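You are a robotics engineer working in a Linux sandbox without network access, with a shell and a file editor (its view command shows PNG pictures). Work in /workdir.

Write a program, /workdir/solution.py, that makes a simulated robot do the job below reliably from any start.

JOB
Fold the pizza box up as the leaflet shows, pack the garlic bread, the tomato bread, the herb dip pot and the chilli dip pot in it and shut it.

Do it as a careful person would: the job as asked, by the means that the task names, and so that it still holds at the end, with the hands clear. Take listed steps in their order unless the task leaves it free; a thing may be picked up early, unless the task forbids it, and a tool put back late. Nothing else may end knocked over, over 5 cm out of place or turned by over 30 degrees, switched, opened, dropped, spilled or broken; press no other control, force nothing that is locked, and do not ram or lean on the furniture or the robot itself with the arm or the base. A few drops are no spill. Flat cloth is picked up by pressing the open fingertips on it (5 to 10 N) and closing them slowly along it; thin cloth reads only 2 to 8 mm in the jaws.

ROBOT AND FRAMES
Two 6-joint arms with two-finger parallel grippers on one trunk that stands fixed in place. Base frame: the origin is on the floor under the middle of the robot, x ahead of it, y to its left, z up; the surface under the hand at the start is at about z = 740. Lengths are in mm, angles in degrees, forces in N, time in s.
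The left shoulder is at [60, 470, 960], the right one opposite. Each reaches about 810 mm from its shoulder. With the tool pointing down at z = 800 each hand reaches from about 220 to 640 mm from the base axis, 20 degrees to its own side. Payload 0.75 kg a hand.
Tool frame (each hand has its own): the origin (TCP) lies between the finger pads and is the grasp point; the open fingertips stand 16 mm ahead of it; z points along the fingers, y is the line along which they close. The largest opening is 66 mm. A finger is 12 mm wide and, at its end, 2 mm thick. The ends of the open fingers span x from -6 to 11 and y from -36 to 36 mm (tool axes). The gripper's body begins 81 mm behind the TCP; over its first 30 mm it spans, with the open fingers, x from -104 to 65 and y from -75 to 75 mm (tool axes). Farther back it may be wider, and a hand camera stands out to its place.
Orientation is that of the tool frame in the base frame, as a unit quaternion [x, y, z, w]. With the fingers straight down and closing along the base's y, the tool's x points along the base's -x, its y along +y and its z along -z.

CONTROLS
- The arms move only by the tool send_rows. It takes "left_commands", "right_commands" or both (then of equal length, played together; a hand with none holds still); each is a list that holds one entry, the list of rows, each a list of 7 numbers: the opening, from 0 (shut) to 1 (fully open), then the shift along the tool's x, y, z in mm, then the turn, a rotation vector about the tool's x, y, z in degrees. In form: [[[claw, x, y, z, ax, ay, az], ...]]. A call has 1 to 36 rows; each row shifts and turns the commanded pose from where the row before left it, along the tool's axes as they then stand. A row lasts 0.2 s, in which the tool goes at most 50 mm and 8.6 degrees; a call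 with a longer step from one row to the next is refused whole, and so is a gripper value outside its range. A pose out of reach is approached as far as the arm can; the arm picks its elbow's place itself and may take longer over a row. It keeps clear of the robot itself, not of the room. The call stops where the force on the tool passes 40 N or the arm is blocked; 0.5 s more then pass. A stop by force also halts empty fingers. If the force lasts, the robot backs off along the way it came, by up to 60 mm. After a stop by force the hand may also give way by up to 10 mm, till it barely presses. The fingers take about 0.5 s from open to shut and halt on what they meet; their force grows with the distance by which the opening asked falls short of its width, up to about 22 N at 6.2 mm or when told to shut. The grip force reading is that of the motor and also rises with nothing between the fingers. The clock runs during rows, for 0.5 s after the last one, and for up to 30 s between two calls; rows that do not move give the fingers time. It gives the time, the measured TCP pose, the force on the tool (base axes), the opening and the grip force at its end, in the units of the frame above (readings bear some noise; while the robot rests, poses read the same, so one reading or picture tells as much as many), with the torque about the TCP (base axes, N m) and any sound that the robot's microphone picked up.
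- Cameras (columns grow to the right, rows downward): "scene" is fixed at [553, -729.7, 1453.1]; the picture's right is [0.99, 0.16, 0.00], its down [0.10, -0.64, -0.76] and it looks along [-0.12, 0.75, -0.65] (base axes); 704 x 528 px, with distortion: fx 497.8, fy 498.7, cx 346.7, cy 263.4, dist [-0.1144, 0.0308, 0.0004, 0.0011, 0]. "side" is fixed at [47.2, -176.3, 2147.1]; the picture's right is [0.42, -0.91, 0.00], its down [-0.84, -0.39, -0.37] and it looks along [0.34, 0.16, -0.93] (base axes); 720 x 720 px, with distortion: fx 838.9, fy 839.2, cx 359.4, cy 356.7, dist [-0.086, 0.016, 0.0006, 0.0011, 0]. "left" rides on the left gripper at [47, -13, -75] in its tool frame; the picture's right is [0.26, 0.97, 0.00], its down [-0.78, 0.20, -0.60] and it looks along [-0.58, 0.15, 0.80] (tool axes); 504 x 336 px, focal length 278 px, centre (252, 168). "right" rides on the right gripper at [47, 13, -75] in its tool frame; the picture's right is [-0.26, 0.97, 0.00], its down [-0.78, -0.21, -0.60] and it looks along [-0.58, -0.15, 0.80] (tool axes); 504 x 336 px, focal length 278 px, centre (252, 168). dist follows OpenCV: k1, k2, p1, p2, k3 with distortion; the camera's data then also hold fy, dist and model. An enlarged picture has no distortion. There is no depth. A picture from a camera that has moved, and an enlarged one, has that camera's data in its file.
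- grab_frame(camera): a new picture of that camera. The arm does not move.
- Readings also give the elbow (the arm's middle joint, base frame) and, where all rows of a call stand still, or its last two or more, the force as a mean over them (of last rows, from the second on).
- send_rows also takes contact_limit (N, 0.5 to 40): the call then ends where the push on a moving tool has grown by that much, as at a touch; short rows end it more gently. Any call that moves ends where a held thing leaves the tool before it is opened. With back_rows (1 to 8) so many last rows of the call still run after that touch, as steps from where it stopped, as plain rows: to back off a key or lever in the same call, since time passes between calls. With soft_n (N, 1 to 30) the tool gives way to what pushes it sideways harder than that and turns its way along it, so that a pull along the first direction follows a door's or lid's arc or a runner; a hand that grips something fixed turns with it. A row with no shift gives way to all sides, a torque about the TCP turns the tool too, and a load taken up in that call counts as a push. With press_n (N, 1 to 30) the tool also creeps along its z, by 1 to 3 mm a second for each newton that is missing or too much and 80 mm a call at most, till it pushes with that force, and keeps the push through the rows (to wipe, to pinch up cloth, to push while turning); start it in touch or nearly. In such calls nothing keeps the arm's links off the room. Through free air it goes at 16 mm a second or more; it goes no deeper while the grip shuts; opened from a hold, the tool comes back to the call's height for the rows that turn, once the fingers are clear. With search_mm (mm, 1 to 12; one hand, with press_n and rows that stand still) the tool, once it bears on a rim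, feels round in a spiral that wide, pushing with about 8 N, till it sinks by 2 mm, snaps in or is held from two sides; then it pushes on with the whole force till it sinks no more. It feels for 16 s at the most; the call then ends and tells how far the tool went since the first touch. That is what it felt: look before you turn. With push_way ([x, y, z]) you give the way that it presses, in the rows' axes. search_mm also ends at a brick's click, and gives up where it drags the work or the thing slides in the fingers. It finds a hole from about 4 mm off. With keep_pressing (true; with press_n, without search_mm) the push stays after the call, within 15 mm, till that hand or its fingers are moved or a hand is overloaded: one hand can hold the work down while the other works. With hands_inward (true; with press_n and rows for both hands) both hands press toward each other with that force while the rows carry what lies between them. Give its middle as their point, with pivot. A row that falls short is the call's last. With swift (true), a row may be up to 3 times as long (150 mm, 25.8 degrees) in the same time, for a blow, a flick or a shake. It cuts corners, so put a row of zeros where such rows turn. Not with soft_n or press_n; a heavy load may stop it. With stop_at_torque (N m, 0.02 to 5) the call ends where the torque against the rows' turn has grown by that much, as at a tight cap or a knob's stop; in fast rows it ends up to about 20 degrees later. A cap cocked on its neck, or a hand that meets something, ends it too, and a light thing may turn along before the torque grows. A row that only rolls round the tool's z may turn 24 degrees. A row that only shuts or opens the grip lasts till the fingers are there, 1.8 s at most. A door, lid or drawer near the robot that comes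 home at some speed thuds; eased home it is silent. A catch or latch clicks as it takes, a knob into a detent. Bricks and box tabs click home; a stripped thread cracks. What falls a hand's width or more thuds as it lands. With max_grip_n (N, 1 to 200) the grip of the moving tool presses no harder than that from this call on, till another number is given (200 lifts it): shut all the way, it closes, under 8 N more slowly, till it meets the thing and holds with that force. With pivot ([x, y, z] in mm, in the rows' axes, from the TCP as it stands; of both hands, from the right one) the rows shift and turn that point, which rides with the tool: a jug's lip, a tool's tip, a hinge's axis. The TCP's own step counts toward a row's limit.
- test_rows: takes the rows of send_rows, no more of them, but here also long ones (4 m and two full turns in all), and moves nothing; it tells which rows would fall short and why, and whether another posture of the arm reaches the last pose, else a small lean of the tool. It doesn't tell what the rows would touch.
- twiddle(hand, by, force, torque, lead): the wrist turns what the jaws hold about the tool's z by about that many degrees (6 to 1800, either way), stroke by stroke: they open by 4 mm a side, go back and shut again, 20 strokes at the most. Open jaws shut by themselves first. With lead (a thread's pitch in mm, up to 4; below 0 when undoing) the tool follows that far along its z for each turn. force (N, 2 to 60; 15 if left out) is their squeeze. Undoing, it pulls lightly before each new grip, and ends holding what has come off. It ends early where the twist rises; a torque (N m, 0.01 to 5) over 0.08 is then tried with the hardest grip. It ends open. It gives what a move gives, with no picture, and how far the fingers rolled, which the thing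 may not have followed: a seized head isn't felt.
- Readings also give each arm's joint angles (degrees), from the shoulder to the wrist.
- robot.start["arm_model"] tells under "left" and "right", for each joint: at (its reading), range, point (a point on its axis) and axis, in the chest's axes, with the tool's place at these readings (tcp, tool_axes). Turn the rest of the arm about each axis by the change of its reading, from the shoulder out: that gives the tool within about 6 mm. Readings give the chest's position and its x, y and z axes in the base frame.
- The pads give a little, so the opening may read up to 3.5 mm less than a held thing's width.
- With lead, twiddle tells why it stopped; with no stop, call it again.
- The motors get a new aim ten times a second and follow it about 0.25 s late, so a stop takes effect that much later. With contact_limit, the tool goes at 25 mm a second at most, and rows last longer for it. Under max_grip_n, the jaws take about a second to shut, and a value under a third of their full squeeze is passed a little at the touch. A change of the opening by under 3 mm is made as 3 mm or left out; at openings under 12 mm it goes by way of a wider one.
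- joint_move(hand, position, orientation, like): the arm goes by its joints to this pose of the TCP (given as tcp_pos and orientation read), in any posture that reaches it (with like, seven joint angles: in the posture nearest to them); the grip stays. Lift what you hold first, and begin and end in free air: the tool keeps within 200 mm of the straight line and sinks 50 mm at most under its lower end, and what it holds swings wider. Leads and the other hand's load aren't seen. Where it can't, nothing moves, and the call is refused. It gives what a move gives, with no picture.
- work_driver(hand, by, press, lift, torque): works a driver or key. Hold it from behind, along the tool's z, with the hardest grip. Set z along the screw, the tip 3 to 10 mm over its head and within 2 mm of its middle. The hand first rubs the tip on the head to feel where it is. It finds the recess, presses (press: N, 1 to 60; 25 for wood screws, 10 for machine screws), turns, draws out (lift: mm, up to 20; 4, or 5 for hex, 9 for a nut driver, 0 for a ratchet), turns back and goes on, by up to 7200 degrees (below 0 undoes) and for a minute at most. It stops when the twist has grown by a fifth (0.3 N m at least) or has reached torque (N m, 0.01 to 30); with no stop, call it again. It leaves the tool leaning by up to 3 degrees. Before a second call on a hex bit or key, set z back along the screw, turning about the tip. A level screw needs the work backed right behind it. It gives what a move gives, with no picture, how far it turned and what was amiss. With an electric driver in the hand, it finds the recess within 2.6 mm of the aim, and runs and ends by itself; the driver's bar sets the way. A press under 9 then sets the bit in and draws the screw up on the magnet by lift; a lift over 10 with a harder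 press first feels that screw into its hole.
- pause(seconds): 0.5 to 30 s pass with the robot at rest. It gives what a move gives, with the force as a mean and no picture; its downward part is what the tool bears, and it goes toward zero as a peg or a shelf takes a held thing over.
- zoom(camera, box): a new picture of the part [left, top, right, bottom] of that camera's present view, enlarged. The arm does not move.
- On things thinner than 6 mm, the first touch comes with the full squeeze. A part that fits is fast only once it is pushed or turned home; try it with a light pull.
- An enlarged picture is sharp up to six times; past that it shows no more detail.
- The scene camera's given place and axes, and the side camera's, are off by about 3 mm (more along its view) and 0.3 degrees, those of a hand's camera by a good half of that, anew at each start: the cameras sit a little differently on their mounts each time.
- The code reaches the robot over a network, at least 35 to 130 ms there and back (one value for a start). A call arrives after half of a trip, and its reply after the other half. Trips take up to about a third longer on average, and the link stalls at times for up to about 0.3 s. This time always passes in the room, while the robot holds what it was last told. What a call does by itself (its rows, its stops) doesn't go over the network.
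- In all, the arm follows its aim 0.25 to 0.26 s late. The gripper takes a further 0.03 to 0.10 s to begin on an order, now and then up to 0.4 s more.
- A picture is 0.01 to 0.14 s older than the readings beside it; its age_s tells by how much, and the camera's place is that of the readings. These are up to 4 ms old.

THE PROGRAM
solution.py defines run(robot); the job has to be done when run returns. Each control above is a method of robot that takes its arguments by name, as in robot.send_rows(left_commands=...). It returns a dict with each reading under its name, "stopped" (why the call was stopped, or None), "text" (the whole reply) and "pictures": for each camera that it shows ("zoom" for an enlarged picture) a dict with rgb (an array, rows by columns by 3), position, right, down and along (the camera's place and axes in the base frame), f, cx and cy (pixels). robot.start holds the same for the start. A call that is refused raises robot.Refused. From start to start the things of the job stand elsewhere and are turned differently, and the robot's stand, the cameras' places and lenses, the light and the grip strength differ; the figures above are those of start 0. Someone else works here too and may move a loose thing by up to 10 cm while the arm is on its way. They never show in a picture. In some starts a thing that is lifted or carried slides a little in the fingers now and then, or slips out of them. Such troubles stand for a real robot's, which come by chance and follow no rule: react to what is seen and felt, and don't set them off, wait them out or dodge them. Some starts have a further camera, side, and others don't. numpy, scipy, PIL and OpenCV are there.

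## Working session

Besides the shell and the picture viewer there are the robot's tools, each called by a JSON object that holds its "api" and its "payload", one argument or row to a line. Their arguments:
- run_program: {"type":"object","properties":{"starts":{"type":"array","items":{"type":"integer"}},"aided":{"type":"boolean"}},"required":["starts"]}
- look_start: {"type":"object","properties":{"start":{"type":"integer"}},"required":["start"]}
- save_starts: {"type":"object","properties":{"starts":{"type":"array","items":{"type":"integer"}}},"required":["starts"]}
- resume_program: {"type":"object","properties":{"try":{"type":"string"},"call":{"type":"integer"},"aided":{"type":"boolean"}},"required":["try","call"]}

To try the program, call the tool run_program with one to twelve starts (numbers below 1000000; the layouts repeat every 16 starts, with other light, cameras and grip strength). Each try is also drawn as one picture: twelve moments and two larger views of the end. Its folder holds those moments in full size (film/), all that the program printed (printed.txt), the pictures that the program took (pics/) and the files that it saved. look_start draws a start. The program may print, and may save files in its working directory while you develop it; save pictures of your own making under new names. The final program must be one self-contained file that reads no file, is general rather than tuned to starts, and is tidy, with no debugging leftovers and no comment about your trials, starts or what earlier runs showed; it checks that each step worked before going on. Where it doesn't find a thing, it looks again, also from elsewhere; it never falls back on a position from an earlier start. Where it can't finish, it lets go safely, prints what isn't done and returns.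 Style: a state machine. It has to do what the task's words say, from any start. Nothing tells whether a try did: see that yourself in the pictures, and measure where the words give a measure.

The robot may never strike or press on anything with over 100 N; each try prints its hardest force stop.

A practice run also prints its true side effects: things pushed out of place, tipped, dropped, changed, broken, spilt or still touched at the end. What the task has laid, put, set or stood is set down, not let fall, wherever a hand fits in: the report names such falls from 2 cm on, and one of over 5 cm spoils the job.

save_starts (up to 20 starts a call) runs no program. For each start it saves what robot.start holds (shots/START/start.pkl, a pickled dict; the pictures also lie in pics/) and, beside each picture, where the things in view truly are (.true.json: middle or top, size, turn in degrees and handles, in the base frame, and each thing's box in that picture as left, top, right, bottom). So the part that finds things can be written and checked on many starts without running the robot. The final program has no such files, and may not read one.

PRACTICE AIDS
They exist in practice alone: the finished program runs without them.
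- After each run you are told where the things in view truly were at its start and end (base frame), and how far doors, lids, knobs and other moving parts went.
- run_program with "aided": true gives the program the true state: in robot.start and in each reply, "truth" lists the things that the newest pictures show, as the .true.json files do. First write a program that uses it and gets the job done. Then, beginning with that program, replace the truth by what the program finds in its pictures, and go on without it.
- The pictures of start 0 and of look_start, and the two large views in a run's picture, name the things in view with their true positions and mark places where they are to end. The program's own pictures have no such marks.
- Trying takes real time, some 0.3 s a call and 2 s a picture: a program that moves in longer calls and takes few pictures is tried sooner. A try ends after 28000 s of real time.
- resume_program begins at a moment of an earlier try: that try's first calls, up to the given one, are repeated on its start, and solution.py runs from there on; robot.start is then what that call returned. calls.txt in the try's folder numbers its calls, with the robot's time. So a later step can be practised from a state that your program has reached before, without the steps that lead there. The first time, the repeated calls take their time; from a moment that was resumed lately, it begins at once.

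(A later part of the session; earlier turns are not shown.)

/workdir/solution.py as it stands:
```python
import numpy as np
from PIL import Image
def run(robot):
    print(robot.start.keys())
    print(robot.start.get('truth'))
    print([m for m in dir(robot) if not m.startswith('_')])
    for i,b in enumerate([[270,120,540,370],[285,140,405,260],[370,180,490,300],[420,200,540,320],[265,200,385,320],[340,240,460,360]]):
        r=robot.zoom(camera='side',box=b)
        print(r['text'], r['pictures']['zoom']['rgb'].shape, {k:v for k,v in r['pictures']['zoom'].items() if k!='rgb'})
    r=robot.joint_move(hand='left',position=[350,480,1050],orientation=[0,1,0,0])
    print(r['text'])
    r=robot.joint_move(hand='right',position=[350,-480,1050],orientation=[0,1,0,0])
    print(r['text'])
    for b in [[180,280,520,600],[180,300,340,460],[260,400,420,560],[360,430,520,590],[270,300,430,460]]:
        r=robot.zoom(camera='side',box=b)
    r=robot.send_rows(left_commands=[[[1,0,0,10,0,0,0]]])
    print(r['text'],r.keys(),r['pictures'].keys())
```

{"api": "run_program", "payload": {
  "starts": [0],
  "aided": true
}}

```text
start 0: the program ran to its end; ended at 5 s after 14 calls; force stops 0; side effects: none; picture: runs/002_start0/film.png
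truly, at the start (base frame, mm): pizza box middle [421.0, 93.0, 741.0], turned 170.0 degrees; garlic bread middle [545.0, 350.0, 750.0], turned -57.0 degrees; pizza box inside top [421.0, 91.0, 743.0], turned 170.0 degrees; tomato bread middle [670.0, 433.0, 750.0], turned -63.0 degrees; herb dip pot middle [491.0, -306.0, 751.0], turned -114.0 degrees; chilli dip pot middle [623.0, -308.0, 751.0], turned -76.0 degrees; pizza box right front ear middle [328.0, 233.0, 741.0], turned to -0.0 degrees (shut 90.0, open 0.0); pizza box front wall middle [441.0, 212.0, 741.0], turned to -0.0 degrees (shut 90.0, open 0.0); pizza box wall top middle [446.0, 239.0, 741.0], turned to -0.0 degrees (shut 90.0, open 0.0); pizza box inner wall middle [450.0, 265.0, 741.0], turned to 0.0 degrees (shut 90.0, open 0.0); pizza box right side middle [307.0, 112.0, 741.0], turned to 0.0 degrees (shut 90.0, open 0.0); pizza box lid middle [382.0, -140.0, 741.0], turned to 0.0 degrees (shut 90.0, open 0.0); pizza box right lid wing middle [277.0, -126.0, 741.0], turned to 0.0 degrees (shut 90.0, open 0.0); pizza box back wall middle [401.0, -26.0, 741.0], turned to -0.0 degrees (shut 90.0, open 0.0); pizza box right back ear middle [287.0, -7.0, 741.0], turned to 0.0 degrees (shut 90.0, open 0.0); pizza box lid flap middle [364.0, -250.0, 741.0], turned to 0.0 degrees (shut 90.0, open 0.0)
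truly, at the end (base frame, mm): pizza box middle [421.0, 93.0, 741.0], turned 170.0 degrees; garlic bread middle [545.0, 350.0, 750.0], turned -57.0 degrees; pizza box inside top [421.0, 91.0, 743.0], turned 170.0 degrees; tomato bread middle [670.0, 433.0, 750.0], turned -63.0 degrees; herb dip pot middle [491.0, -306.0, 751.0], turned -114.0 degrees; chilli dip pot middle [623.0, -308.0, 751.0], turned -76.0 degrees; pump barrel middle [405.0, -492.0, 794.0], turned -90.0 degrees; pump plunger middle [405.0, -438.0, 811.0], turned -90.0 degrees; pump plunger middle [405.0, -548.0, 811.0], turned -90.0 degrees; pump barrel middle [405.0, -382.0, 794.0], turned -90.0 degrees; sauce jar middle [570.0, -545.0, 780.0], turned -93.0 degrees; pizza box inner wall middle [450.0, 265.0, 741.0], turned to 0.0 degrees (shut 90.0, open 0.0); pump lid middle [561.0, -416.0, 768.0], turned -86.0 degrees; pizza box lid flap middle [364.0, -250.0, 741.0], turned to 0.0 degrees (shut 90.0, open 0.0); pizza box right front ear middle [328.0, 233.0, 741.0], turned to -0.0 degrees (shut 90.0, open 0.0); pizza box wall top middle [446.0, 239.0, 741.0], turned to -0.0 degrees (shut 90.0, open 0.0)
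truly, parts that move: pizza box right front ear turns from 90 (shut) to 0 (open) degrees: -0 at the start, -0 to -0 on the way, -0 at the end; pizza box front wall turns from 90 (shut) to 0 (open) degrees: -0 at the start, -0 to -0 on the way, -0 at the end; pizza box wall top turns from 90 (shut) to 0 (open) degrees: -0 at the start, -0 to -0 on the way, -0 at the end; pizza box inner wall turns from 90 (shut) to 0 (open) degrees: 0 at the start, 0 to 0 on the way, 0 at the end; pizza box right side turns from 90 (shut) to 0 (open) degrees: 0 at the start, 0 to 0 on the way, 0 at the end; pizza box lid turns from 90 (shut) to 0 (open) degrees: 0 at the start, 0 to 0 on the way, 0 at the end; pizza box right lid wing turns from 90 (shut) to 0 (open) degrees: 0 at the start, 0 to 0 on the way, 0 at the end; pizza box back wall turns from 90 (shut) to 0 (open) degrees: -0 at the start, -0 to -0 on the way, -0 at the end
int angles: [-1.6, -11.9, 0.0, 106.1, 0.0, 87.0, -1.6]
left_elbow: [56.0, 470.0, 1266.1]
right_tcp_pos: [333.4, -113.7, 1041.9]
right_orientation: [-0.004, 1.0, -0.008, -0.007]
right_contact_force: [1.4, 1.2, 1.1]
right_wrist_torque: [-0.01, 0.01, -0.05]
right_gripper_width: 66.1
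right_finger_force: 0.0
right_joint angles: [52.4, 19.0, 0.0, 67.7, 0.2, 94.6, 52.0]
right_elbow: [154.0, -348.2, 1224.0]
chest position: [-0.1, 0.1, 960.1]
chest axes: [[1.0, 0.0001, 0.0], [-0.0001, 1.0, 0.0], [0.0, 0.0, 1.0]]
time_s: 4.0
left_tcp_pos: [350.7, 478.5, 1043.7]
left_orientation: [0.001, 1.0, 0.0, -0.01]
left_contact_force: [4.2, -1.6, 1.0]
left_wrist_torque: [-0.01, -0.02, 0.04]
left_gripper_width: 66.1
left_finger_force: 0.1
left_joint angles: [-1.7, -12.0, 0.0, 106.3, 0.0, 87.0, -1.8]
left_elbow: [56.0, 470.0, 1266.1]
right_tcp_pos: [351.1, -479.1, 1044.2]
right_orientation: [0.002, 1.0, 0.0, -0.011]
right_contact_force: [4.5, 0.7, 2.0]
right_wrist_torque: [0.01, 0.08, -0.04]
right_gripper_width: 66.1
right_finger_force: 0.1
right_joint angles: [-1.8, -11.8, 0.0, 106.0, 0.0, 87.2, -1.6]
right_elbow: [56.8, -470.0, 1265.9]
chest position: [-0.1, 0.1, 960.1]
chest axes: [[1.0, -0.0001, 0.0], [0.0001, 1.0, 0.0], [0.0, 0.0, 1.0]]
time_s: 5.2
left_tcp_pos: [349.8, 478.6, 1034.2]
left_orientation: [0.001, 1.0, 0.0, -0.01]
left_contact_force: [5.0, 0.2, 1.3]
left_wrist_torque: [-0.01, 0.07, 0.08]
left_gripper_width: 66.1
left_finger_force: 0.1
left_joint angles: [-1.7, -12.0, 0.0, 108.1, 0.0, 85.2, -1.8]
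left_elbow: [56.0, 470.0, 1266.1]
right_tcp_pos: [350.8, -479.1, 1044.2]
right_orientation: [0.001, 1.0, 0.0, -0.011]
right_contact_force: [3.7, 0.1, 2.4]
right_wrist_torque: [0.0, 0.0, -0.04]
right_gripper_width: 66.1
right_finger_force: 0.1
right_joint angles: [-1.8, -11.9, 0.0, 106.1, 0.0, 87.1, -1.7]
right_elbow: [56.0, -469.9, 1265.9]
left joints allow a turn about the tool's z of: [170.0, -170.0]
chest position: [-0.1, 0.1, 960.1]
chest axes: [[1.0, 0.0, 0.0], [0.0, 1.0, 0.0], [0.0, 0.0, 1.0]] dict_keys(['stopped', 'text', 'time_s', 'left_tcp_pos', 'left_orientation', 'left_contact_force', 'left_wrist_torque', 'left_gripper_width', 'left_finger_force', 'left_joint angles', 'left_elbow', 'right_tcp_pos', 'right_orientation', 'right_contact_force', 'right_wrist_torque', 'right_gripper_width', 'right_finger_force', 'right_joint angles', 'right_elbow', "left joints allow a turn about the tool's z of", 'chest position', 'chest axes', 'truth', 'pictures']) dict_keys([])
```

```bash
cd /workdir; ls -R runs; head -c 3000 runs/002_start0/printed.txt; cat runs/002_start0/calls.txt; grep -n "'f'" runs/002_start0/printed.txt | head -3
```

```text
runs:
002_start0

runs/002_start0:
calls.txt
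film
film.png
pics
printed.txt
solution.py

runs/002_start0/film:
00_0s.png
01_0s.png
02_0s.png
03_5s.png
04_5s.png
05_5s.png
06_5s.png
07_5s.png
08_5s.png
09_5s.png
10_5s.png
11_5s.png

runs/002_start0/pics:
000_left.json
000_left.png
000_right.json
000_right.png
000_scene.json
000_scene.png
000_side.json
000_side.png
001_zoom.json
001_zoom.png
002_zoom.json
002_zoom.png
003_zoom.json
003_zoom.png
004_zoom.json
004_zoom.png
005_zoom.json
005_zoom.png
006_zoom.json
006_zoom.png
009_zoom.json
009_zoom.png
010_zoom.json
010_zoom.png
011_zoom.json
011_zoom.png
012_zoom.json
012_zoom.png
013_zoom.json
013_zoom.png
dict_keys(['stopped', 'text', 'time_s', 'left_tcp_pos', 'left_orientation', 'left_contact_force', 'left_wrist_torque', 'left_gripper_width', 'left_finger_force', 'left_joint angles', 'left_elbow', 'right_tcp_pos', 'right_orientation', 'right_contact_force', 'right_wrist_torque', 'right_gripper_width', 'right_finger_force', 'right_joint angles', 'right_elbow', 'chest position', 'chest axes', 'truth', 'pictures', 'arm_model'])
[{'name': 'pizza box', 'centre': [421.0, 93.0, 741.0], 'size': [183.0, 193.0, 3.0], 'yaw': 170.0, 'tilt': 0, 'foot_top_z': [740.0, 743.0]}, {'name': 'garlic bread', 'centre': [545.0, 350.0, 750.0], 'size': [48.0, 89.0, 20.0], 'yaw': -57.0, 'tilt': 0, 'foot_top_z': [740.0, 760.0]}, {'name': 'pizza box inside', 'top': [421.0, 91.0, 743.0], 'size': [156.0, 156.0], 'yaw': 170.0}, {'name': 'tomato bread', 'centre': [670.0, 433.0, 750.0], 'size': [48.0, 90.0, 20.0], 'yaw': -63.0, 'tilt': 0, 'foot_top_z': [740.0, 760.0]}, {'name': 'herb dip pot', 'centre': [491.0, -306.0, 751.0], 'size': [53.0, 53.0, 22.0], 'yaw': -114.0, 'tilt': 0, 'foot_top_z': [740.0, 762.0]}, {'name': 'chilli dip pot', 'centre': [623.0, -308.0, 751.0], 'size': [53.0, 53.0, 22.0],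 'yaw': -76.0, 'tilt': 0, 'foot_top_z': [740.0, 762.0]}, {'name': 'pizza box right front ear', 'centre': [328.0, 233.0, 741.0], 'handles': [[336.0, 254.0, 741.0]], 'moves': 'turns', 'axis': [0.99, -0.17, 0.0], 'pivot': [322.0, 204.0, 741.0], 'now': -0.0, 'shut_open': [90.0, 0.0]}, {'name': 'pizza box front wall', 'centre': [441.0, 212.0, 741.0], 'moves': 'turns', 'axis': [0.99, -0.17, 0.0], 'pivot': [437.0, 188.0, 741.0], 'now': -0.0, 'shut_open': [90.0, 0.0]}, {'name': 'pizza box wall top', 'centre': [446.0, 239.0, 741.0], 'moves': 'turns', 'axis': [0.99, -0.17, 0.0], 'pivot': [445.0, 235.0, 741.0], 'now': -0.0, 'shut_open': [90.0, 0.0]}, {'name': 'pizza box inner wall', 'centre': [450.0, 265.0, 741.0], 'handles': [[453.0, 281.0, 741.0]], 'moves': 'turns', 'axis': [0.99, -0.17, 0.0], 'pivot': [446.0, 242.0, 741.0], 'now': 0.0, 'shut_open': [90.0, 0.0]}, {'name': 'pizza box right side', 'centre': [307.0, 112.0, 741.0], 'moves': 'turns', 'axis': [0.17, 0.99, 0.0], 'pivot': [331.0, 108.0, 741.0], 'now': 0.0, 'shut_open': [90.0, 0.0]}, {'name': 'pizza box lid', 'centre': [382.0, -140.0, 741.0], 'moves': 'turns', 'axis': [-0.99, 0.17, 0.0], 'pivot': [397.0, -50.0, 741.0], 'now': 0.0, 'shut_open': [90.0, 0.0]}, {'name': 'pizza box right lid wing', 'centre': [277.0, -126.0, 741.0], 'handles': [[262.0, -135.0, 741.0]], 'moves': 'turns', 'axis': [0.17, 0.99, 0.0], 'pivot': [296.0, -126.0, 741.0], 'now': 0.0, 'shut_open': [90.0, 0.0]}, {'name': 'pizza box back wall', 'centre': [401.0, -26.0, 741.0], 'moves': 'turns', 'axis': [-0.99, 0.17, 0.0], 'pivot': [405.0, -3.0, 741.0], 'now': -0.0, 'shut_open': [90.0, 0.0]}, {'name': 'pizza box right back ear', 'centre': [287.0, -7.0, 741.0], 'handles': [[288.0, -28.0, 741.0]], 'moves': 'turns', 'axis': [-0.99, 0.17, 0.0], 'pivot': [291.0,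 20.0, 741.0], 'no1 0.1 s zoom
2 0.2 s zoom
3 0.3 s zoom
4 0.3 s zoom
5 0.4 s zoom
6 0.5 s zoom
7 2.2 s joint_move
8 4.0 s joint_move
9 4.1 s zoom
10 4.2 s zoom
11 4.2 s zoom
12 4.4 s zoom
13 4.4 s zoom
14 5.2 s send_rows
4:2.64 times; it has an f, cx and cy of its own (720, 720, 3) {'position': array([  47.2, -176.3, 2147.1]), 'right': array([ 0.4214, -0.9069,  0.    ]), 'down': array([-0.8407, -0.3906, -0.3749]), 'along': array([ 0.34  ,  0.158 , -0.9271]), 'f': 2214.9, 'cx': 238.2, 'cy': 658.2, 'age_s': 0.086}
5:5.93 times; it has an f, cx and cy of its own (720, 720, 3) {'position': array([  47.2, -176.3, 2147.1]), 'right': array([ 0.4214, -0.9069,  0.    ]), 'down': array([-0.8407, -0.3906, -0.3749]), 'along': array([ 0.34  ,  0.158 , -0.9271]), 'f': 4976.1, 'cx': 446.4, 'cy': 1293.9, 'age_s': 0.109}
6:5.95 times; it has an f, cx and cy of its own (720, 720, 3) {'position': array([  47.2, -176.3, 2147.1]), 'right': array([ 0.4214, -0.9069,  0.    ]), 'down': array([-0.8407, -0.3906, -0.3749]), 'along': array([ 0.34  ,  0.158 , -0.9271]), 'f': 4990.0, 'cx': -62.0, 'cy': 1057.0, 'age_s': 0.065}
```

View /workdir/runs/002_start0/pics/001_zoom.png

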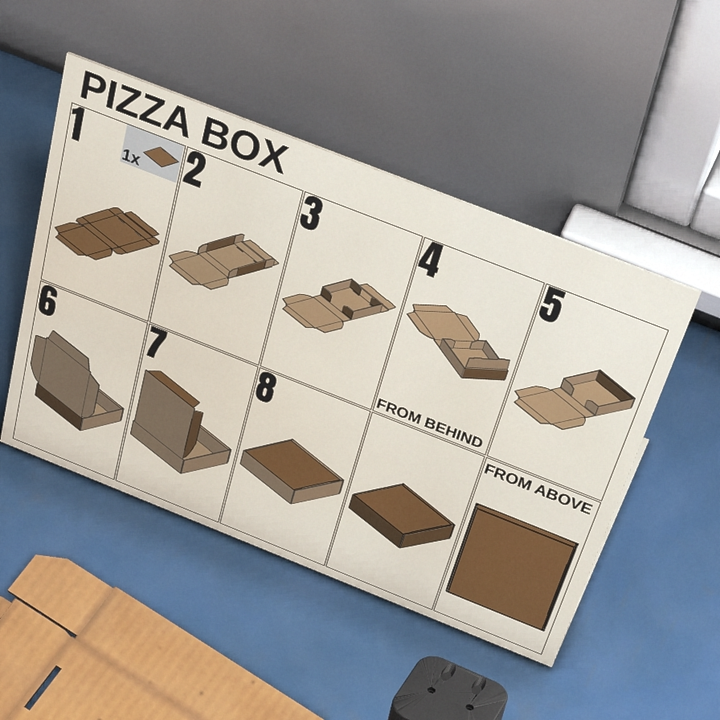

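```bash
cd /workdir; python3 -c "
from PIL import Image
p='runs/002_start0/pics/'
im=Image.new('RGB',(1440,1440))
for i,n in enumerate([2,3,5,6]):
    im.paste(Image.open(p+f'{n:03d}_zoom.png').rotate(20),((i%2)*720,(i//2)*720))
im.save('/tmp/a.png')
im=Image.new('RGB',(1440,1440))
for i,n in enumerate([9,10,11,12]):
    im.paste(Image.open(p+f'{n:03d}_zoom.png'),((i%2)*720,(i//2)*720))
im.save('/tmp/b.png')
"
```

```text
(no output)
```

View /tmp/a.png

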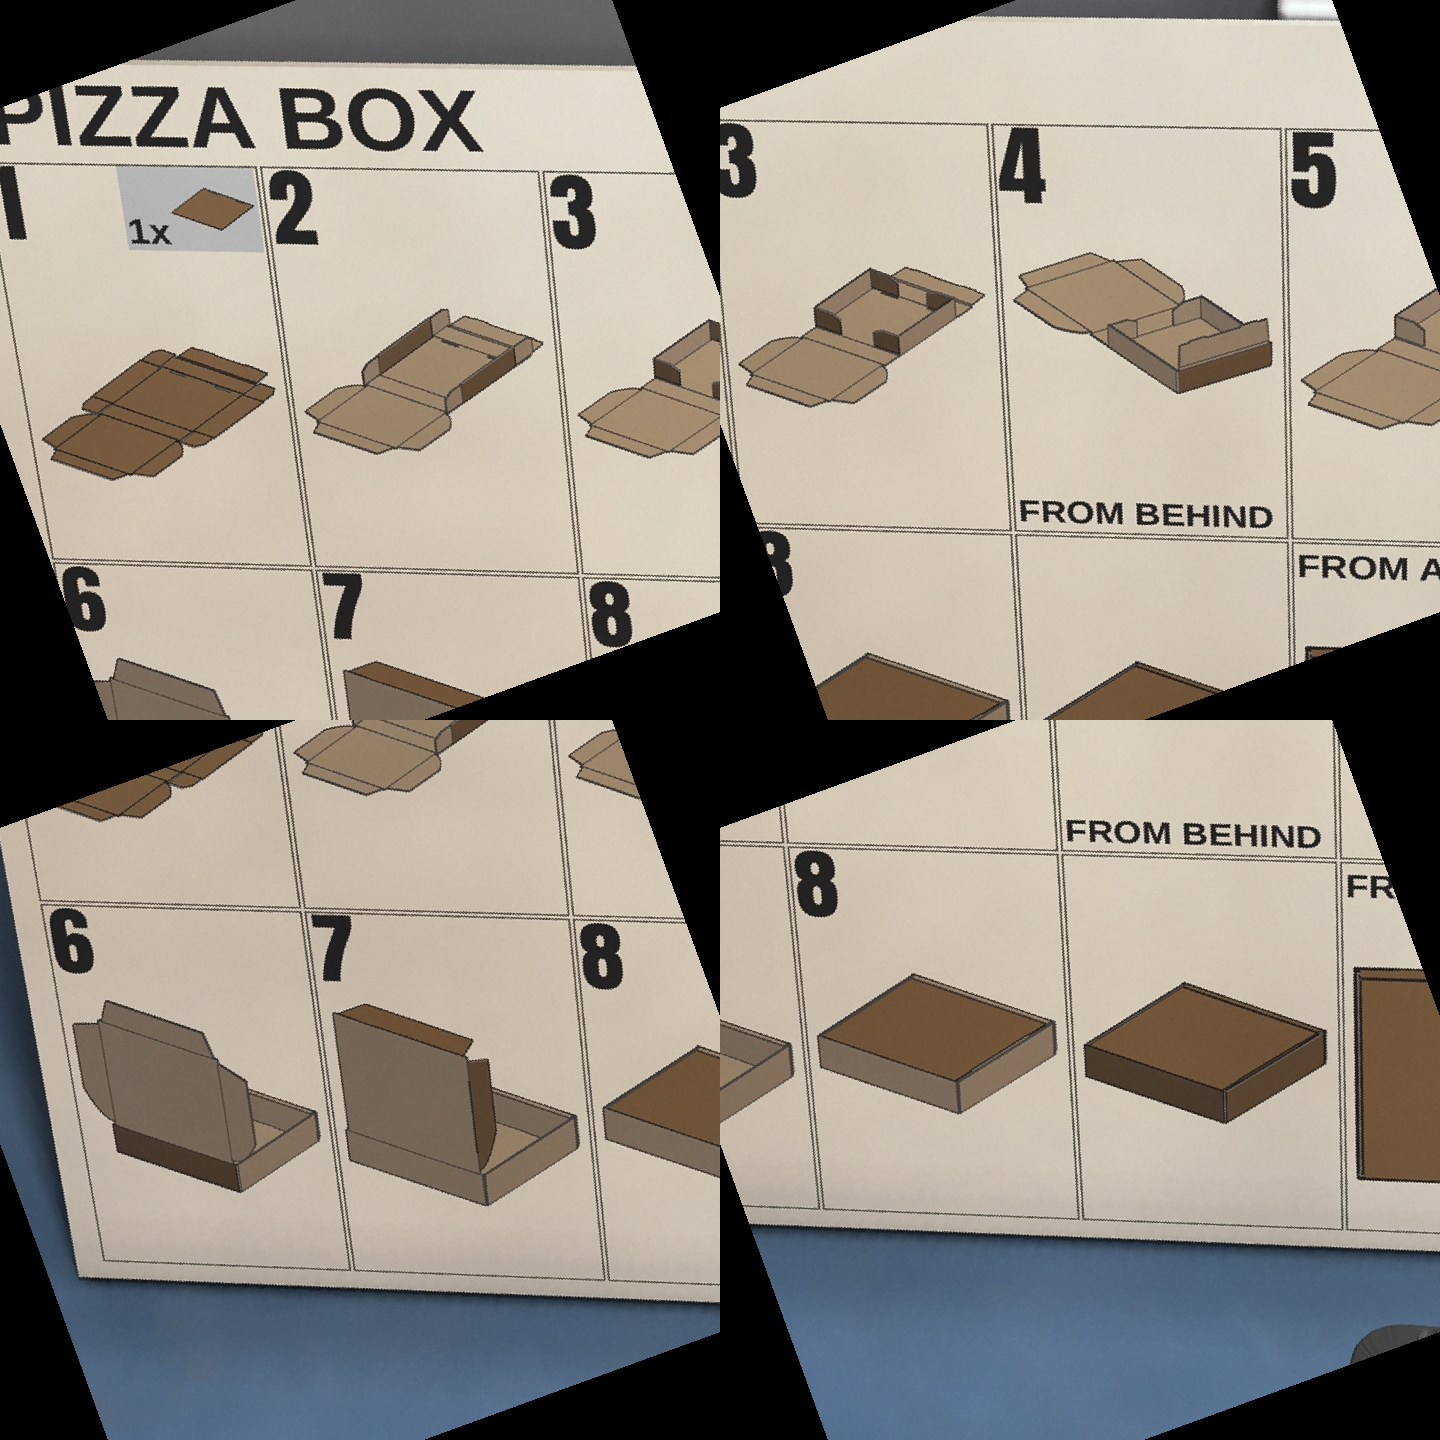

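View /tmp/b.png

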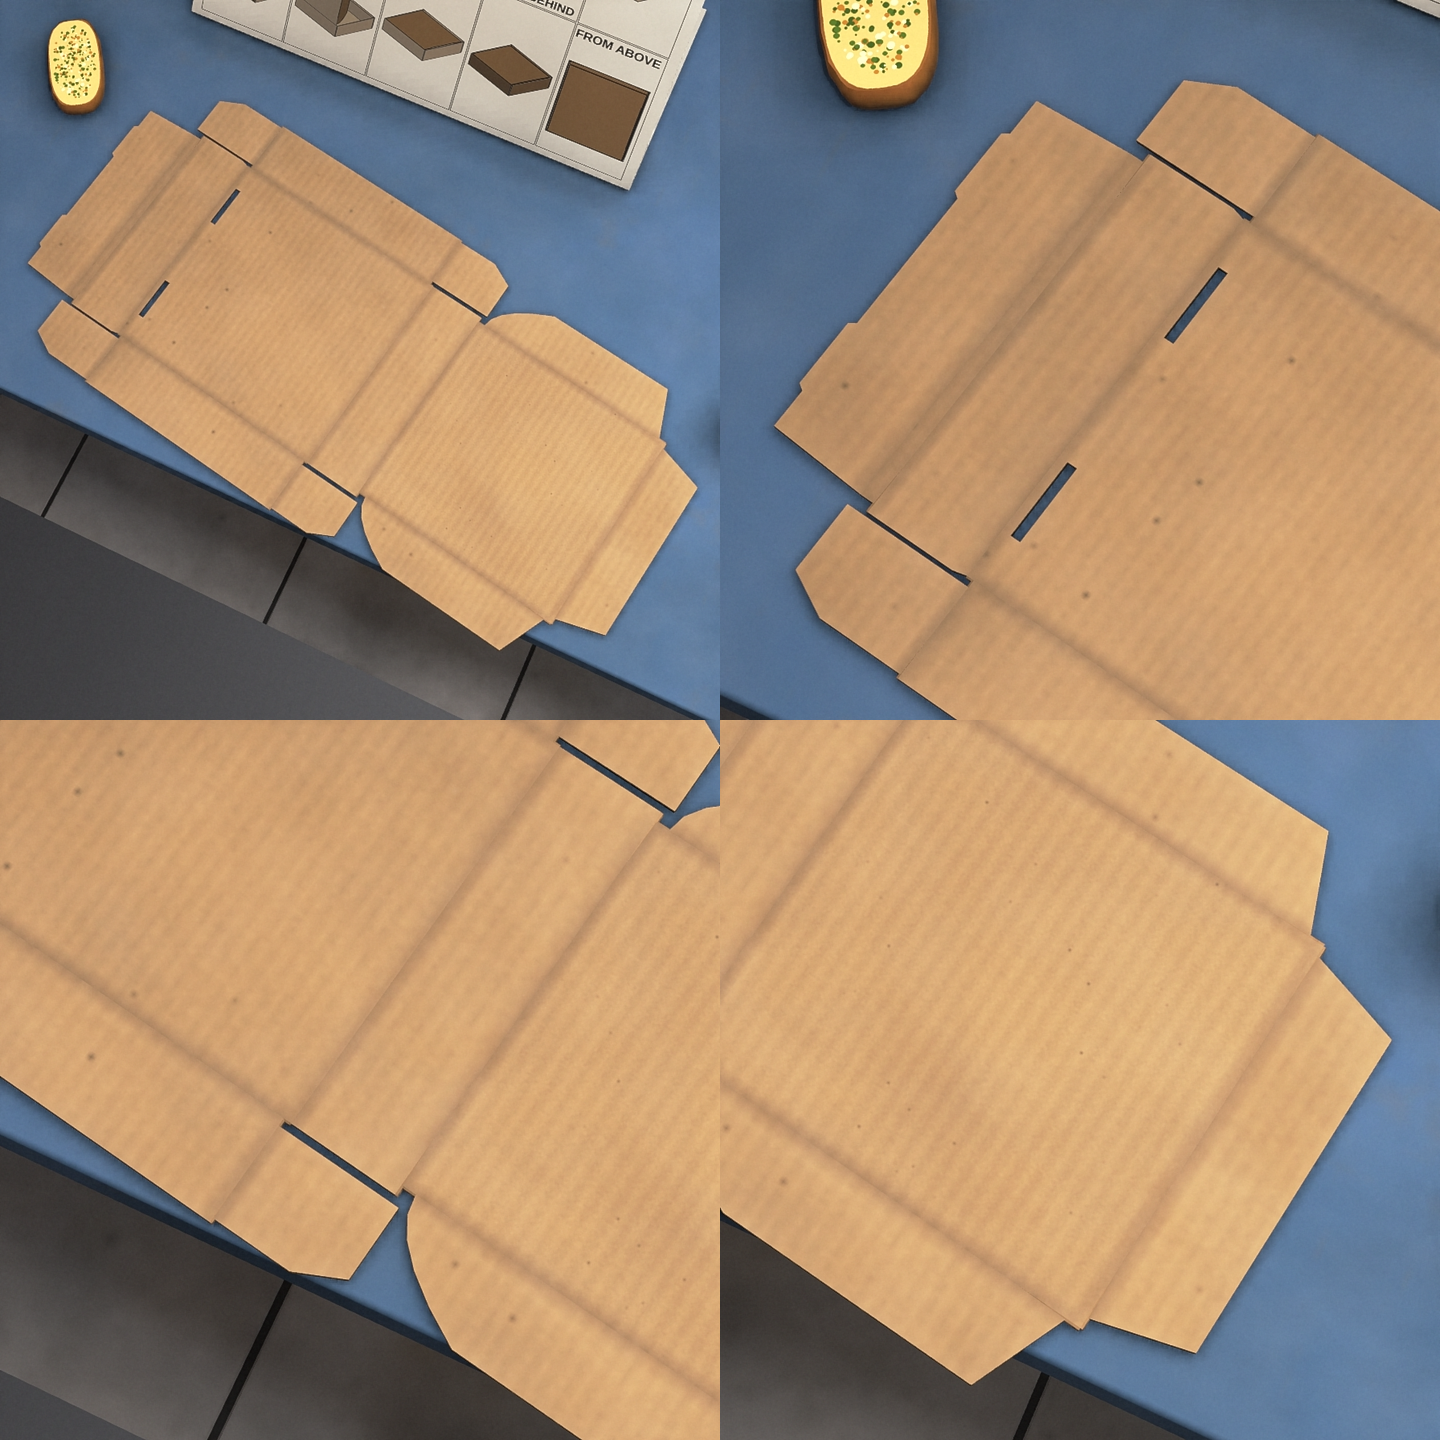

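```bash
cd /workdir; mkdir -p dev; cat > dev/ortho.py <<'E'
import json,numpy as np,cv2
from PIL import Image
def cam(p):
    c=json.load(open(p+'.json')); c['rgb']=np.array(Image.open(p+'.png').convert('RGB')); return c
def proj(c,P):
    d=P-np.array(c['position']); z=d@np.array(c['along']); x=d@np.array(c['right'])/z; y=d@np.array(c['down'])/z
    if 'dist' in c:
        k1,k2,p1,p2,k3=c['dist']; r=x*x+y*y; s=1+k1*r+k2*r*r+k3*r**3
        x,y=x*s+2*p1*x*y+p2*(r+2*x*x), y*s+p1*(r+2*y*y)+2*p2*x*y
    return np.stack([c['cx']+c['f']*x,c['cy']+c.get('fy',c['f'])*y],-1)
if __name__=='__main__':
    c=cam('runs/002_start0/pics/009_zoom')
    S=2.4
    vs=np.arange(-390,220,1/S); us=np.arange(-155,155,1/S)
    V,U=np.meshgrid(vs,us)
    a=np.radians(-10); ux=np.array([np.cos(a),np.sin(a),0]); vx=np.array([-np.sin(a),np.cos(a),0])
    P=np.array([421,93,743.])+U[...,None]*ux+V[...,None]*vx
    m=proj(c,P).astype(np.float32)
    im=cv2.remap(c['rgb'],m[...,0],m[...,1],cv2.INTER_CUBIC)
    hsv=im.astype(int); mask=((hsv[...,0]-hsv[...,2])>30).astype(np.uint8)
    cs,_=cv2.findContours(mask,cv2.RETR_LIST,cv2.CHAIN_APPROX_NONE)
    for k in cs:
        if cv2.contourArea(k)>200:
            q=cv2.approxPolyDP(k,2.0,True)[:,0]
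            print([(round(float(us[y]),1),round(float(vs[x]),1)) for x,y in q])
    for v in range(-350,220,50): cv2.line(im,(int((v+390)*S),0),(int((v+390)*S),15),(255,255,255)); cv2.putText(im,str(v),(int((v+390)*S),28),0,.4,(255,255,255))
    for u in range(-150,155,50): cv2.line(im,(0,int((u+155)*S)),(15,int((u+155)*S)),(255,255,255)); cv2.putText(im,str(u),(18,int((u+155)*S)),0,.4,(255,255,255))
    Image.fromarray(im).save('/tmp/a.png')
E
python3 dev/ortho.py
python3 - <<'E'
import json,numpy as np
acc={}
for s in range(16):
    T={}
    for c in ['scene','side','left','right']:
        for t in json.load(open(f'/workdir/shots/{s}/pics/000_{c}.true.json'))['things']: T[t['name']]=t
    b=T['pizza box']; 
    d=np.array(T['pizza box inner wall']['centre'])-np.array(T['pizza box lid flap']['centre']); v=d/np.linalg.norm(d); u=np.array([v[1],-v[0],0])
    for n,t in T.items():
        if 'pivot' in t and 'pizza' in n:
            r=[]
            for p in [t['pivot'],t['centre']]+t.get('handles',[]):
                q=np.array(p)-b['centre']; r+=[q@u,q@v]
            acc.setdefault(n,[]).append(r)
for n,r in acc.items(): print(n,len(r),np.round(np.mean(r,0),1))
E
```

```text
[(32.1, 90.8), (33.3, 94.2), (67.1, 94.6), (68.7, 93.3), (68.3, 90.4), (66.2, 89.6), (37.1, 89.2)]
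[(-68.8, 90.4), (-67.9, 92.9), (-64.6, 93.8), (-34.2, 93.8), (-32.1, 92.1), (-33.3, 89.2), (-67.5, 88.8)]
[(-85.0, 198.3), (-86.7, 195.8), (-88.8, 147.9), (-92.9, 145.4), (-93.8, 140.4), (-95.8, 153.8), (-125.8, 153.8), (-128.3, 152.5), (-137.9, 132.1), (-137.5, 95.4), (-139.2, 93.3), (-138.3, -90.8), (-136.3, -95.0), (-136.3, -128.7), (-125.4, -147.9), (-94.2, -147.9), (-92.9, -142.5), (-93.8, -95.8), (-92.1, -93.7), (-90.0, -97.5), (-90.0, -143.3), (-86.3, -146.2), (-86.3, -149.6), (-87.5, -150.8), (-92.5, -151.7), (-97.9, -155.0), (-107.9, -164.6), (-117.1, -178.3), (-125.4, -195.0), (-125.0, -303.7), (-120.8, -307.1), (-85.4, -320.4), (-85.0, -326.2), (-82.9, -327.9), (-80.0, -327.9), (-78.3, -330.4), (-68.8, -362.9), (-66.7, -366.2), (72.1, -365.4), (75.0, -360.4), (84.2, -327.9), (89.6, -325.8), (90.8, -319.2), (129.2, -302.9), (128.7, -192.5), (120.4, -176.2), (112.9, -165.0), (102.1, -154.2), (96.7, -150.8), (90.4, -149.6), (89.2, -148.3), (89.2, -145.0), (92.1, -143.7), (93.3, -141.7), (92.9, -94.6), (94.6, -92.5), (95.8, -93.3), (96.7, -146.2), (128.3, -146.2), (138.7, -126.7), (138.3, -93.7), (140.4, -90.0), (139.6, 77.1), (139.2, 94.6), (137.1, 97.5), (137.1, 135.4), (127.9, 154.2), (126.2, 155.4), (96.2, 155.4), (94.6, 154.2), (94.6, 147.9), (93.3, 146.3), (88.3, 148.8), (85.4, 196.3), (84.6, 199.2), (83.3, 199.6), (69.6, 199.2), (63.7, 202.5), (34.6, 202.1), (31.2, 199.2), (-32.9, 198.8), (-36.3, 201.7), (-65.8, 201.3), (-69.6, 198.3)]Traceback (most recent call last):
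  File "<stdin>", line 8, in <module>
KeyError: 'pizza box lid flap'
```

View /tmp/a.png

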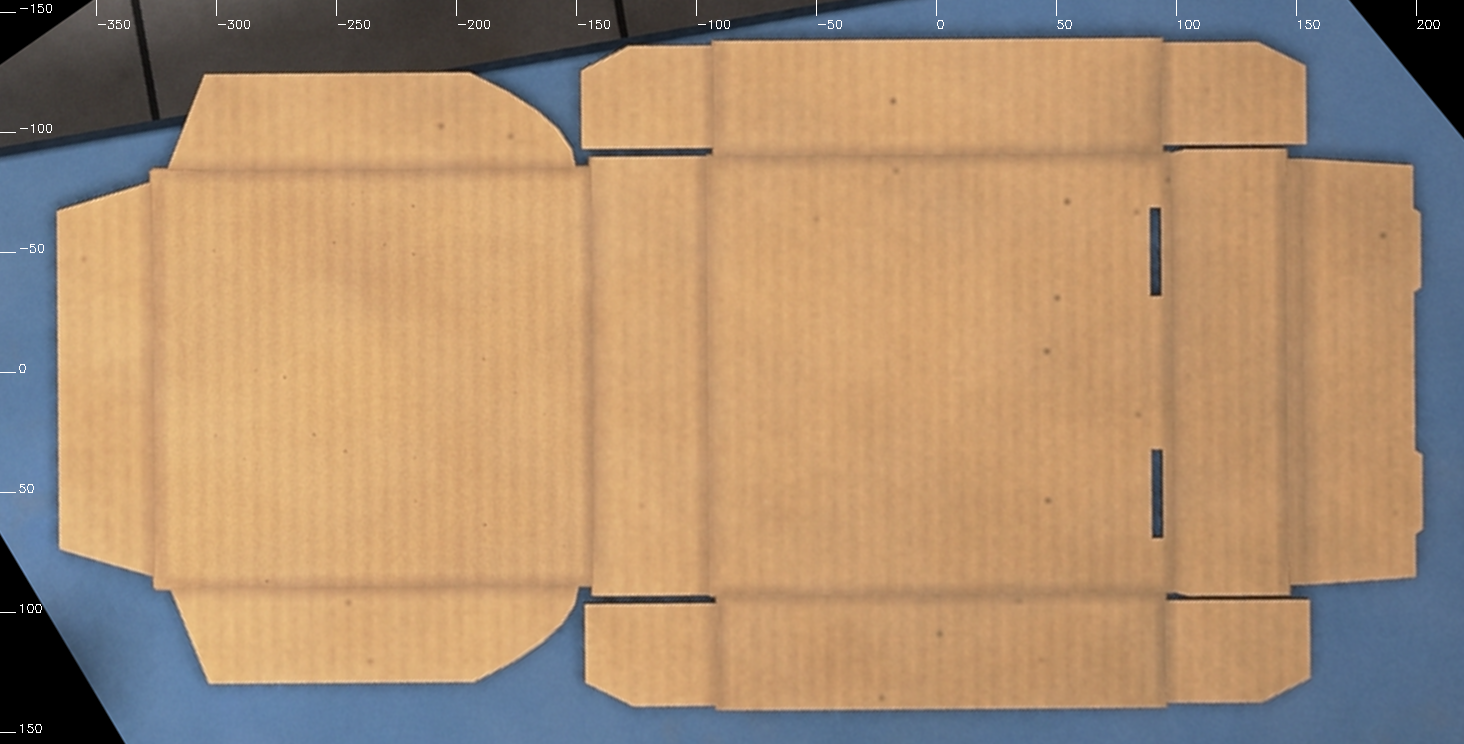

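```bash
cd /workdir; cat > dev/base.py <<'E'
import math
import numpy as np
import cv2
from scipy.spatial.transform import Rotation as Rot

def unit(v):
    v=np.asarray(v,float); return v/np.linalg.norm(v)
def frame(z,y):
    z=unit(z); y=np.asarray(y,float); y=unit(y-z*(y@z)); return np.column_stack([np.cross(y,z),y,z])
def project(c,P):
    d=np.asarray(P,float)-np.array(c['position']); z=d@np.array(c['along']); x=d@np.array(c['right'])/z; y=d@np.array(c['down'])/z
    if c.get('dist') is not None:
        k1,k2,p1,p2,k3=c['dist']; r=x*x+y*y; s=1+k1*r+k2*r*r+k3*r**3
        x,y=x*s+2*p1*x*y+p2*(r+2*x*x), y*s+p1*(r+2*y*y)+2*p2*x*y
    return np.stack([c['cx']+c['f']*x,c['cy']+c.get('fy',c['f'])*y],-1)
def zoom_at(robot,name,P,half):
    c=robot.start['pictures'][name]; q=project(c,P); h,w=c['rgb'].shape[:2]
    r=half*c['f']/np.linalg.norm(np.array(P)-c['position'])
    return robot.zoom(camera=name,box=[int(max(0,q[0]-r*w/h)),int(max(0,q[1]-r)),int(min(w,q[0]+r*w/h)),int(min(h,q[1]+r))])
E
cat dev/base.py > solution.py; cat >> solution.py <<'E'
import time,os
def run(robot):
    print(os.getcwd(), os.path.exists('/workdir/dev/base.py'), os.listdir('.'))
    print([m for m in dir(robot) if not m.startswith('_')])
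    t=time.time()
    r=robot.joint_move(hand='left',position=[350,480,1050],orientation=[0,1,0,0])
    print('jm',time.time()-t); t=time.time()
    c=robot.start['pictures']['scene']
    P=np.array([480,-250,950.])
    d=unit(P-c['position']); zz=unit(np.cross(d,[0,0,1]))  # tool z across the view
    for R,g in [(frame(-np.cross(zz,d) if np.cross(zz,d)[2]>0 else np.cross(zz,d),d),1),(frame(-np.cross(zz,d) if np.cross(zz,d)[2]>0 else np.cross(zz,d),-zz),1),(None,0)]:
        if R is not None:
            try:
                r=robot.joint_move(hand='right',position=P.tolist(),orientation=Rot.from_matrix(R).as_quat().tolist())
            except robot.Refused as e: print(e); continue
        else: r=robot.send_rows(right_commands=[[[g,0,0,0,0,0,0]]*3])
        print(r['right_tcp_pos'],r['right_orientation'],r['right_gripper_width'])
        Rm=Rot.from_quat(r['right_orientation']).as_matrix()
        t=time.time()
        zoom_at(robot,'scene',np.array(r['right_tcp_pos'])-Rm[:,2]*70,130)
        print('zoom',time.time()-t)
        zoom_at(robot,'scene',np.array(r['right_tcp_pos'])-Rm[:,2]*25,60)
        robot.grab_frame(camera='right')
    t=time.time()
    r=robot.send_rows(left_commands=[[[1,0,0,1,0,0,0]]*36])
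    print('36 rows',time.time()-t)
    print(robot.test_rows(left_commands=[[[1,-400,0,100,0,0,0]]])['text'])
E
```

```text
(no output)
```

{"api": "run_program", "payload": {
  "starts": [0],
  "aided": true
}}

```text
start 0: the program ran to its end; ended at 15 s after 15 calls; force stops 0; side effects: none; picture: runs/003_start0/film.png
truly, at the start (base frame, mm): pizza box middle [421.0, 93.0, 741.0], turned 170.0 degrees; garlic bread middle [545.0, 350.0, 750.0], turned -57.0 degrees; pizza box inside top [421.0, 91.0, 743.0], turned 170.0 degrees; tomato bread middle [670.0, 433.0, 750.0], turned -63.0 degrees; herb dip pot middle [491.0, -306.0, 751.0], turned -114.0 degrees; chilli dip pot middle [623.0, -308.0, 751.0], turned -76.0 degrees; pizza box right front ear middle [328.0, 233.0, 741.0], turned to -0.0 degrees (shut 90.0, open 0.0); pizza box front wall middle [441.0, 212.0, 741.0], turned to -0.0 degrees (shut 90.0, open 0.0); pizza box wall top middle [446.0, 239.0, 741.0], turned to -0.0 degrees (shut 90.0, open 0.0); pizza box inner wall middle [450.0, 265.0, 741.0], turned to 0.0 degrees (shut 90.0, open 0.0); pizza box right side middle [307.0, 112.0, 741.0], turned to 0.0 degrees (shut 90.0, open 0.0); pizza box lid middle [382.0, -140.0, 741.0], turned to 0.0 degrees (shut 90.0, open 0.0); pizza box right lid wing middle [277.0, -126.0, 741.0], turned to 0.0 degrees (shut 90.0, open 0.0); pizza box back wall middle [401.0, -26.0, 741.0], turned to -0.0 degrees (shut 90.0, open 0.0); pizza box right back ear middle [287.0, -7.0, 741.0], turned to 0.0 degrees (shut 90.0, open 0.0); pizza box lid flap middle [364.0, -250.0, 741.0], turned to 0.0 degrees (shut 90.0, open 0.0)
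truly, at the end (base frame, mm): pizza box middle [421.0, 93.0, 741.0], turned 170.0 degrees; garlic bread middle [545.0, 350.0, 750.0], turned -57.0 degrees; pizza box inside top [421.0, 91.0, 743.0], turned 170.0 degrees; tomato bread middle [670.0, 433.0, 750.0], turned -63.0 degrees; herb dip pot middle [491.0, -306.0, 751.0], turned -114.0 degrees; chilli dip pot middle [623.0, -308.0, 751.0], turned -76.0 degrees; pump barrel middle [405.0, -382.0, 794.0], turned -90.0 degrees; pizza box left lid wing middle [486.0, -161.0, 741.0], turned to 0.0 degrees (shut 90.0, open 0.0); pizza box lid flap middle [364.0, -250.0, 741.0], turned to 0.0 degrees (shut 90.0, open 0.0); pizza box lid middle [382.0, -140.0, 741.0], turned to 0.0 degrees (shut 90.0, open 0.0); pump plunger middle [405.0, -438.0, 811.0], turned -90.0 degrees; pump lid middle [561.0, -416.0, 768.0], turned -86.0 degrees; pizza box left back ear middle [515.0, -45.0, 741.0], turned to 0.0 degrees (shut 90.0, open 0.0); pump barrel middle [405.0, -492.0, 794.0], turned -90.0 degrees; pizza box back wall middle [401.0, -26.0, 741.0], turned to -0.0 degrees (shut 90.0, open 0.0); pizza box right lid wing middle [277.0, -126.0, 741.0], turned to 0.0 degrees (shut 90.0, open 0.0)
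truly, parts that move: pizza box right front ear turns from 90 (shut) to 0 (open) degrees: -0 at the start, -0 to -0 on the way, -0 at the end; pizza box front wall turns from 90 (shut) to 0 (open) degrees: -0 at the start, -0 to -0 on the way, -0 at the end; pizza box wall top turns from 90 (shut) to 0 (open) degrees: -0 at the start, -0 to -0 on the way, -0 at the end; pizza box inner wall turns from 90 (shut) to 0 (open) degrees: 0 at the start, 0 to 0 on the way, 0 at the end; pizza box right side turns from 90 (shut) to 0 (open) degrees: 0 at the start, 0 to 0 on the way, 0 at the end; pizza box lid turns from 90 (shut) to 0 (open) degrees: 0 at the start, 0 to 0 on the way, 0 at the end; pizza box right lid wing turns from 90 (shut) to 0 (open) degrees: 0 at the start, 0 to 0 on the way, 0 at the end; pizza box back wall turns from 90 (shut) to 0 (open) degrees: -0 at the start, -0 to -0 on the way, -0 at the end
/workdir/runs/003_start0 True ['.link', 'solution.py', 'printed.txt', 'pics']
['Refused', 'start']
jm 0.5999109745025635
[476.1, -250.5, 940.7] [-0.071, 0.917, -0.391, 0.02] 66.1
zoom 0.6669631004333496
[478.0, -250.9, 941.3] [0.697, -0.598, 0.295, 0.262] 66.1
zoom 0.7328195571899414
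[478.0, -250.9, 941.2] [0.699, -0.597, 0.294, 0.263] 0.0
zoom 0.5742752552032471
36 rows 1.9195857048034668
left hand would fall short: row 1 (row 1: the arm is stretched; short by 113.0 mm and 0.0 degrees; no clear posture reaches the last pose from here)
```

```bash
cd /workdir; ls runs/*/pics | tail -30
```

```text
013_zoom.json
013_zoom.png

runs/003_start0/pics:
000_left.json
000_left.png
000_right.json
000_right.png
000_scene.json
000_scene.png
000_side.json
000_side.png
003_zoom.json
003_zoom.png
004_zoom.json
004_zoom.png
005_right.json
005_right.png
008_zoom.json
008_zoom.png
009_zoom.json
009_zoom.png
010_right.json
010_right.png
012_zoom.json
012_zoom.png
013_zoom.json
013_zoom.png
014_right.json
014_right.png
```

```bash
cd /workdir; cat > dev/mos.py <<'E'
import sys
from PIL import Image,ImageDraw
# mos.py cols width files...
cols=int(sys.argv[1]); w=int(sys.argv[2]); fs=sys.argv[3:]
ims=[Image.open(f).convert('RGB') for f in fs]
ims=[i.resize((w,int(i.height*w/i.width)),Image.LANCZOS) for i in ims]
h=max(i.height for i in ims); rows=(len(ims)+cols-1)//cols
o=Image.new('RGB',(w*cols,h*rows))
for k,i in enumerate(ims):
    ImageDraw.Draw(i).text((3,3),fs[k].split('/')[-1],fill=(255,255,0)); o.paste(i,((k%cols)*w,(k//cols)*h))
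o.save('/tmp/a.png')
E
cd runs/003_start0/pics; python3 -c "
from PIL import Image
import numpy as np,glob
for f in glob.glob('*zoom.png')+glob.glob('01*right.png'):
    a=np.array(Image.open(f).convert('RGB'))/255.; Image.fromarray((a**0.55*255).astype('uint8')).save('/tmp/g'+f)
"; python3 /workdir/dev/mos.py 3 520 /tmp/g003_zoom.png /tmp/g004_zoom.png /tmp/g008_zoom.png /tmp/g009_zoom.png /tmp/g013_zoom.png /tmp/g014_right.png
```

```text
(no output)
```

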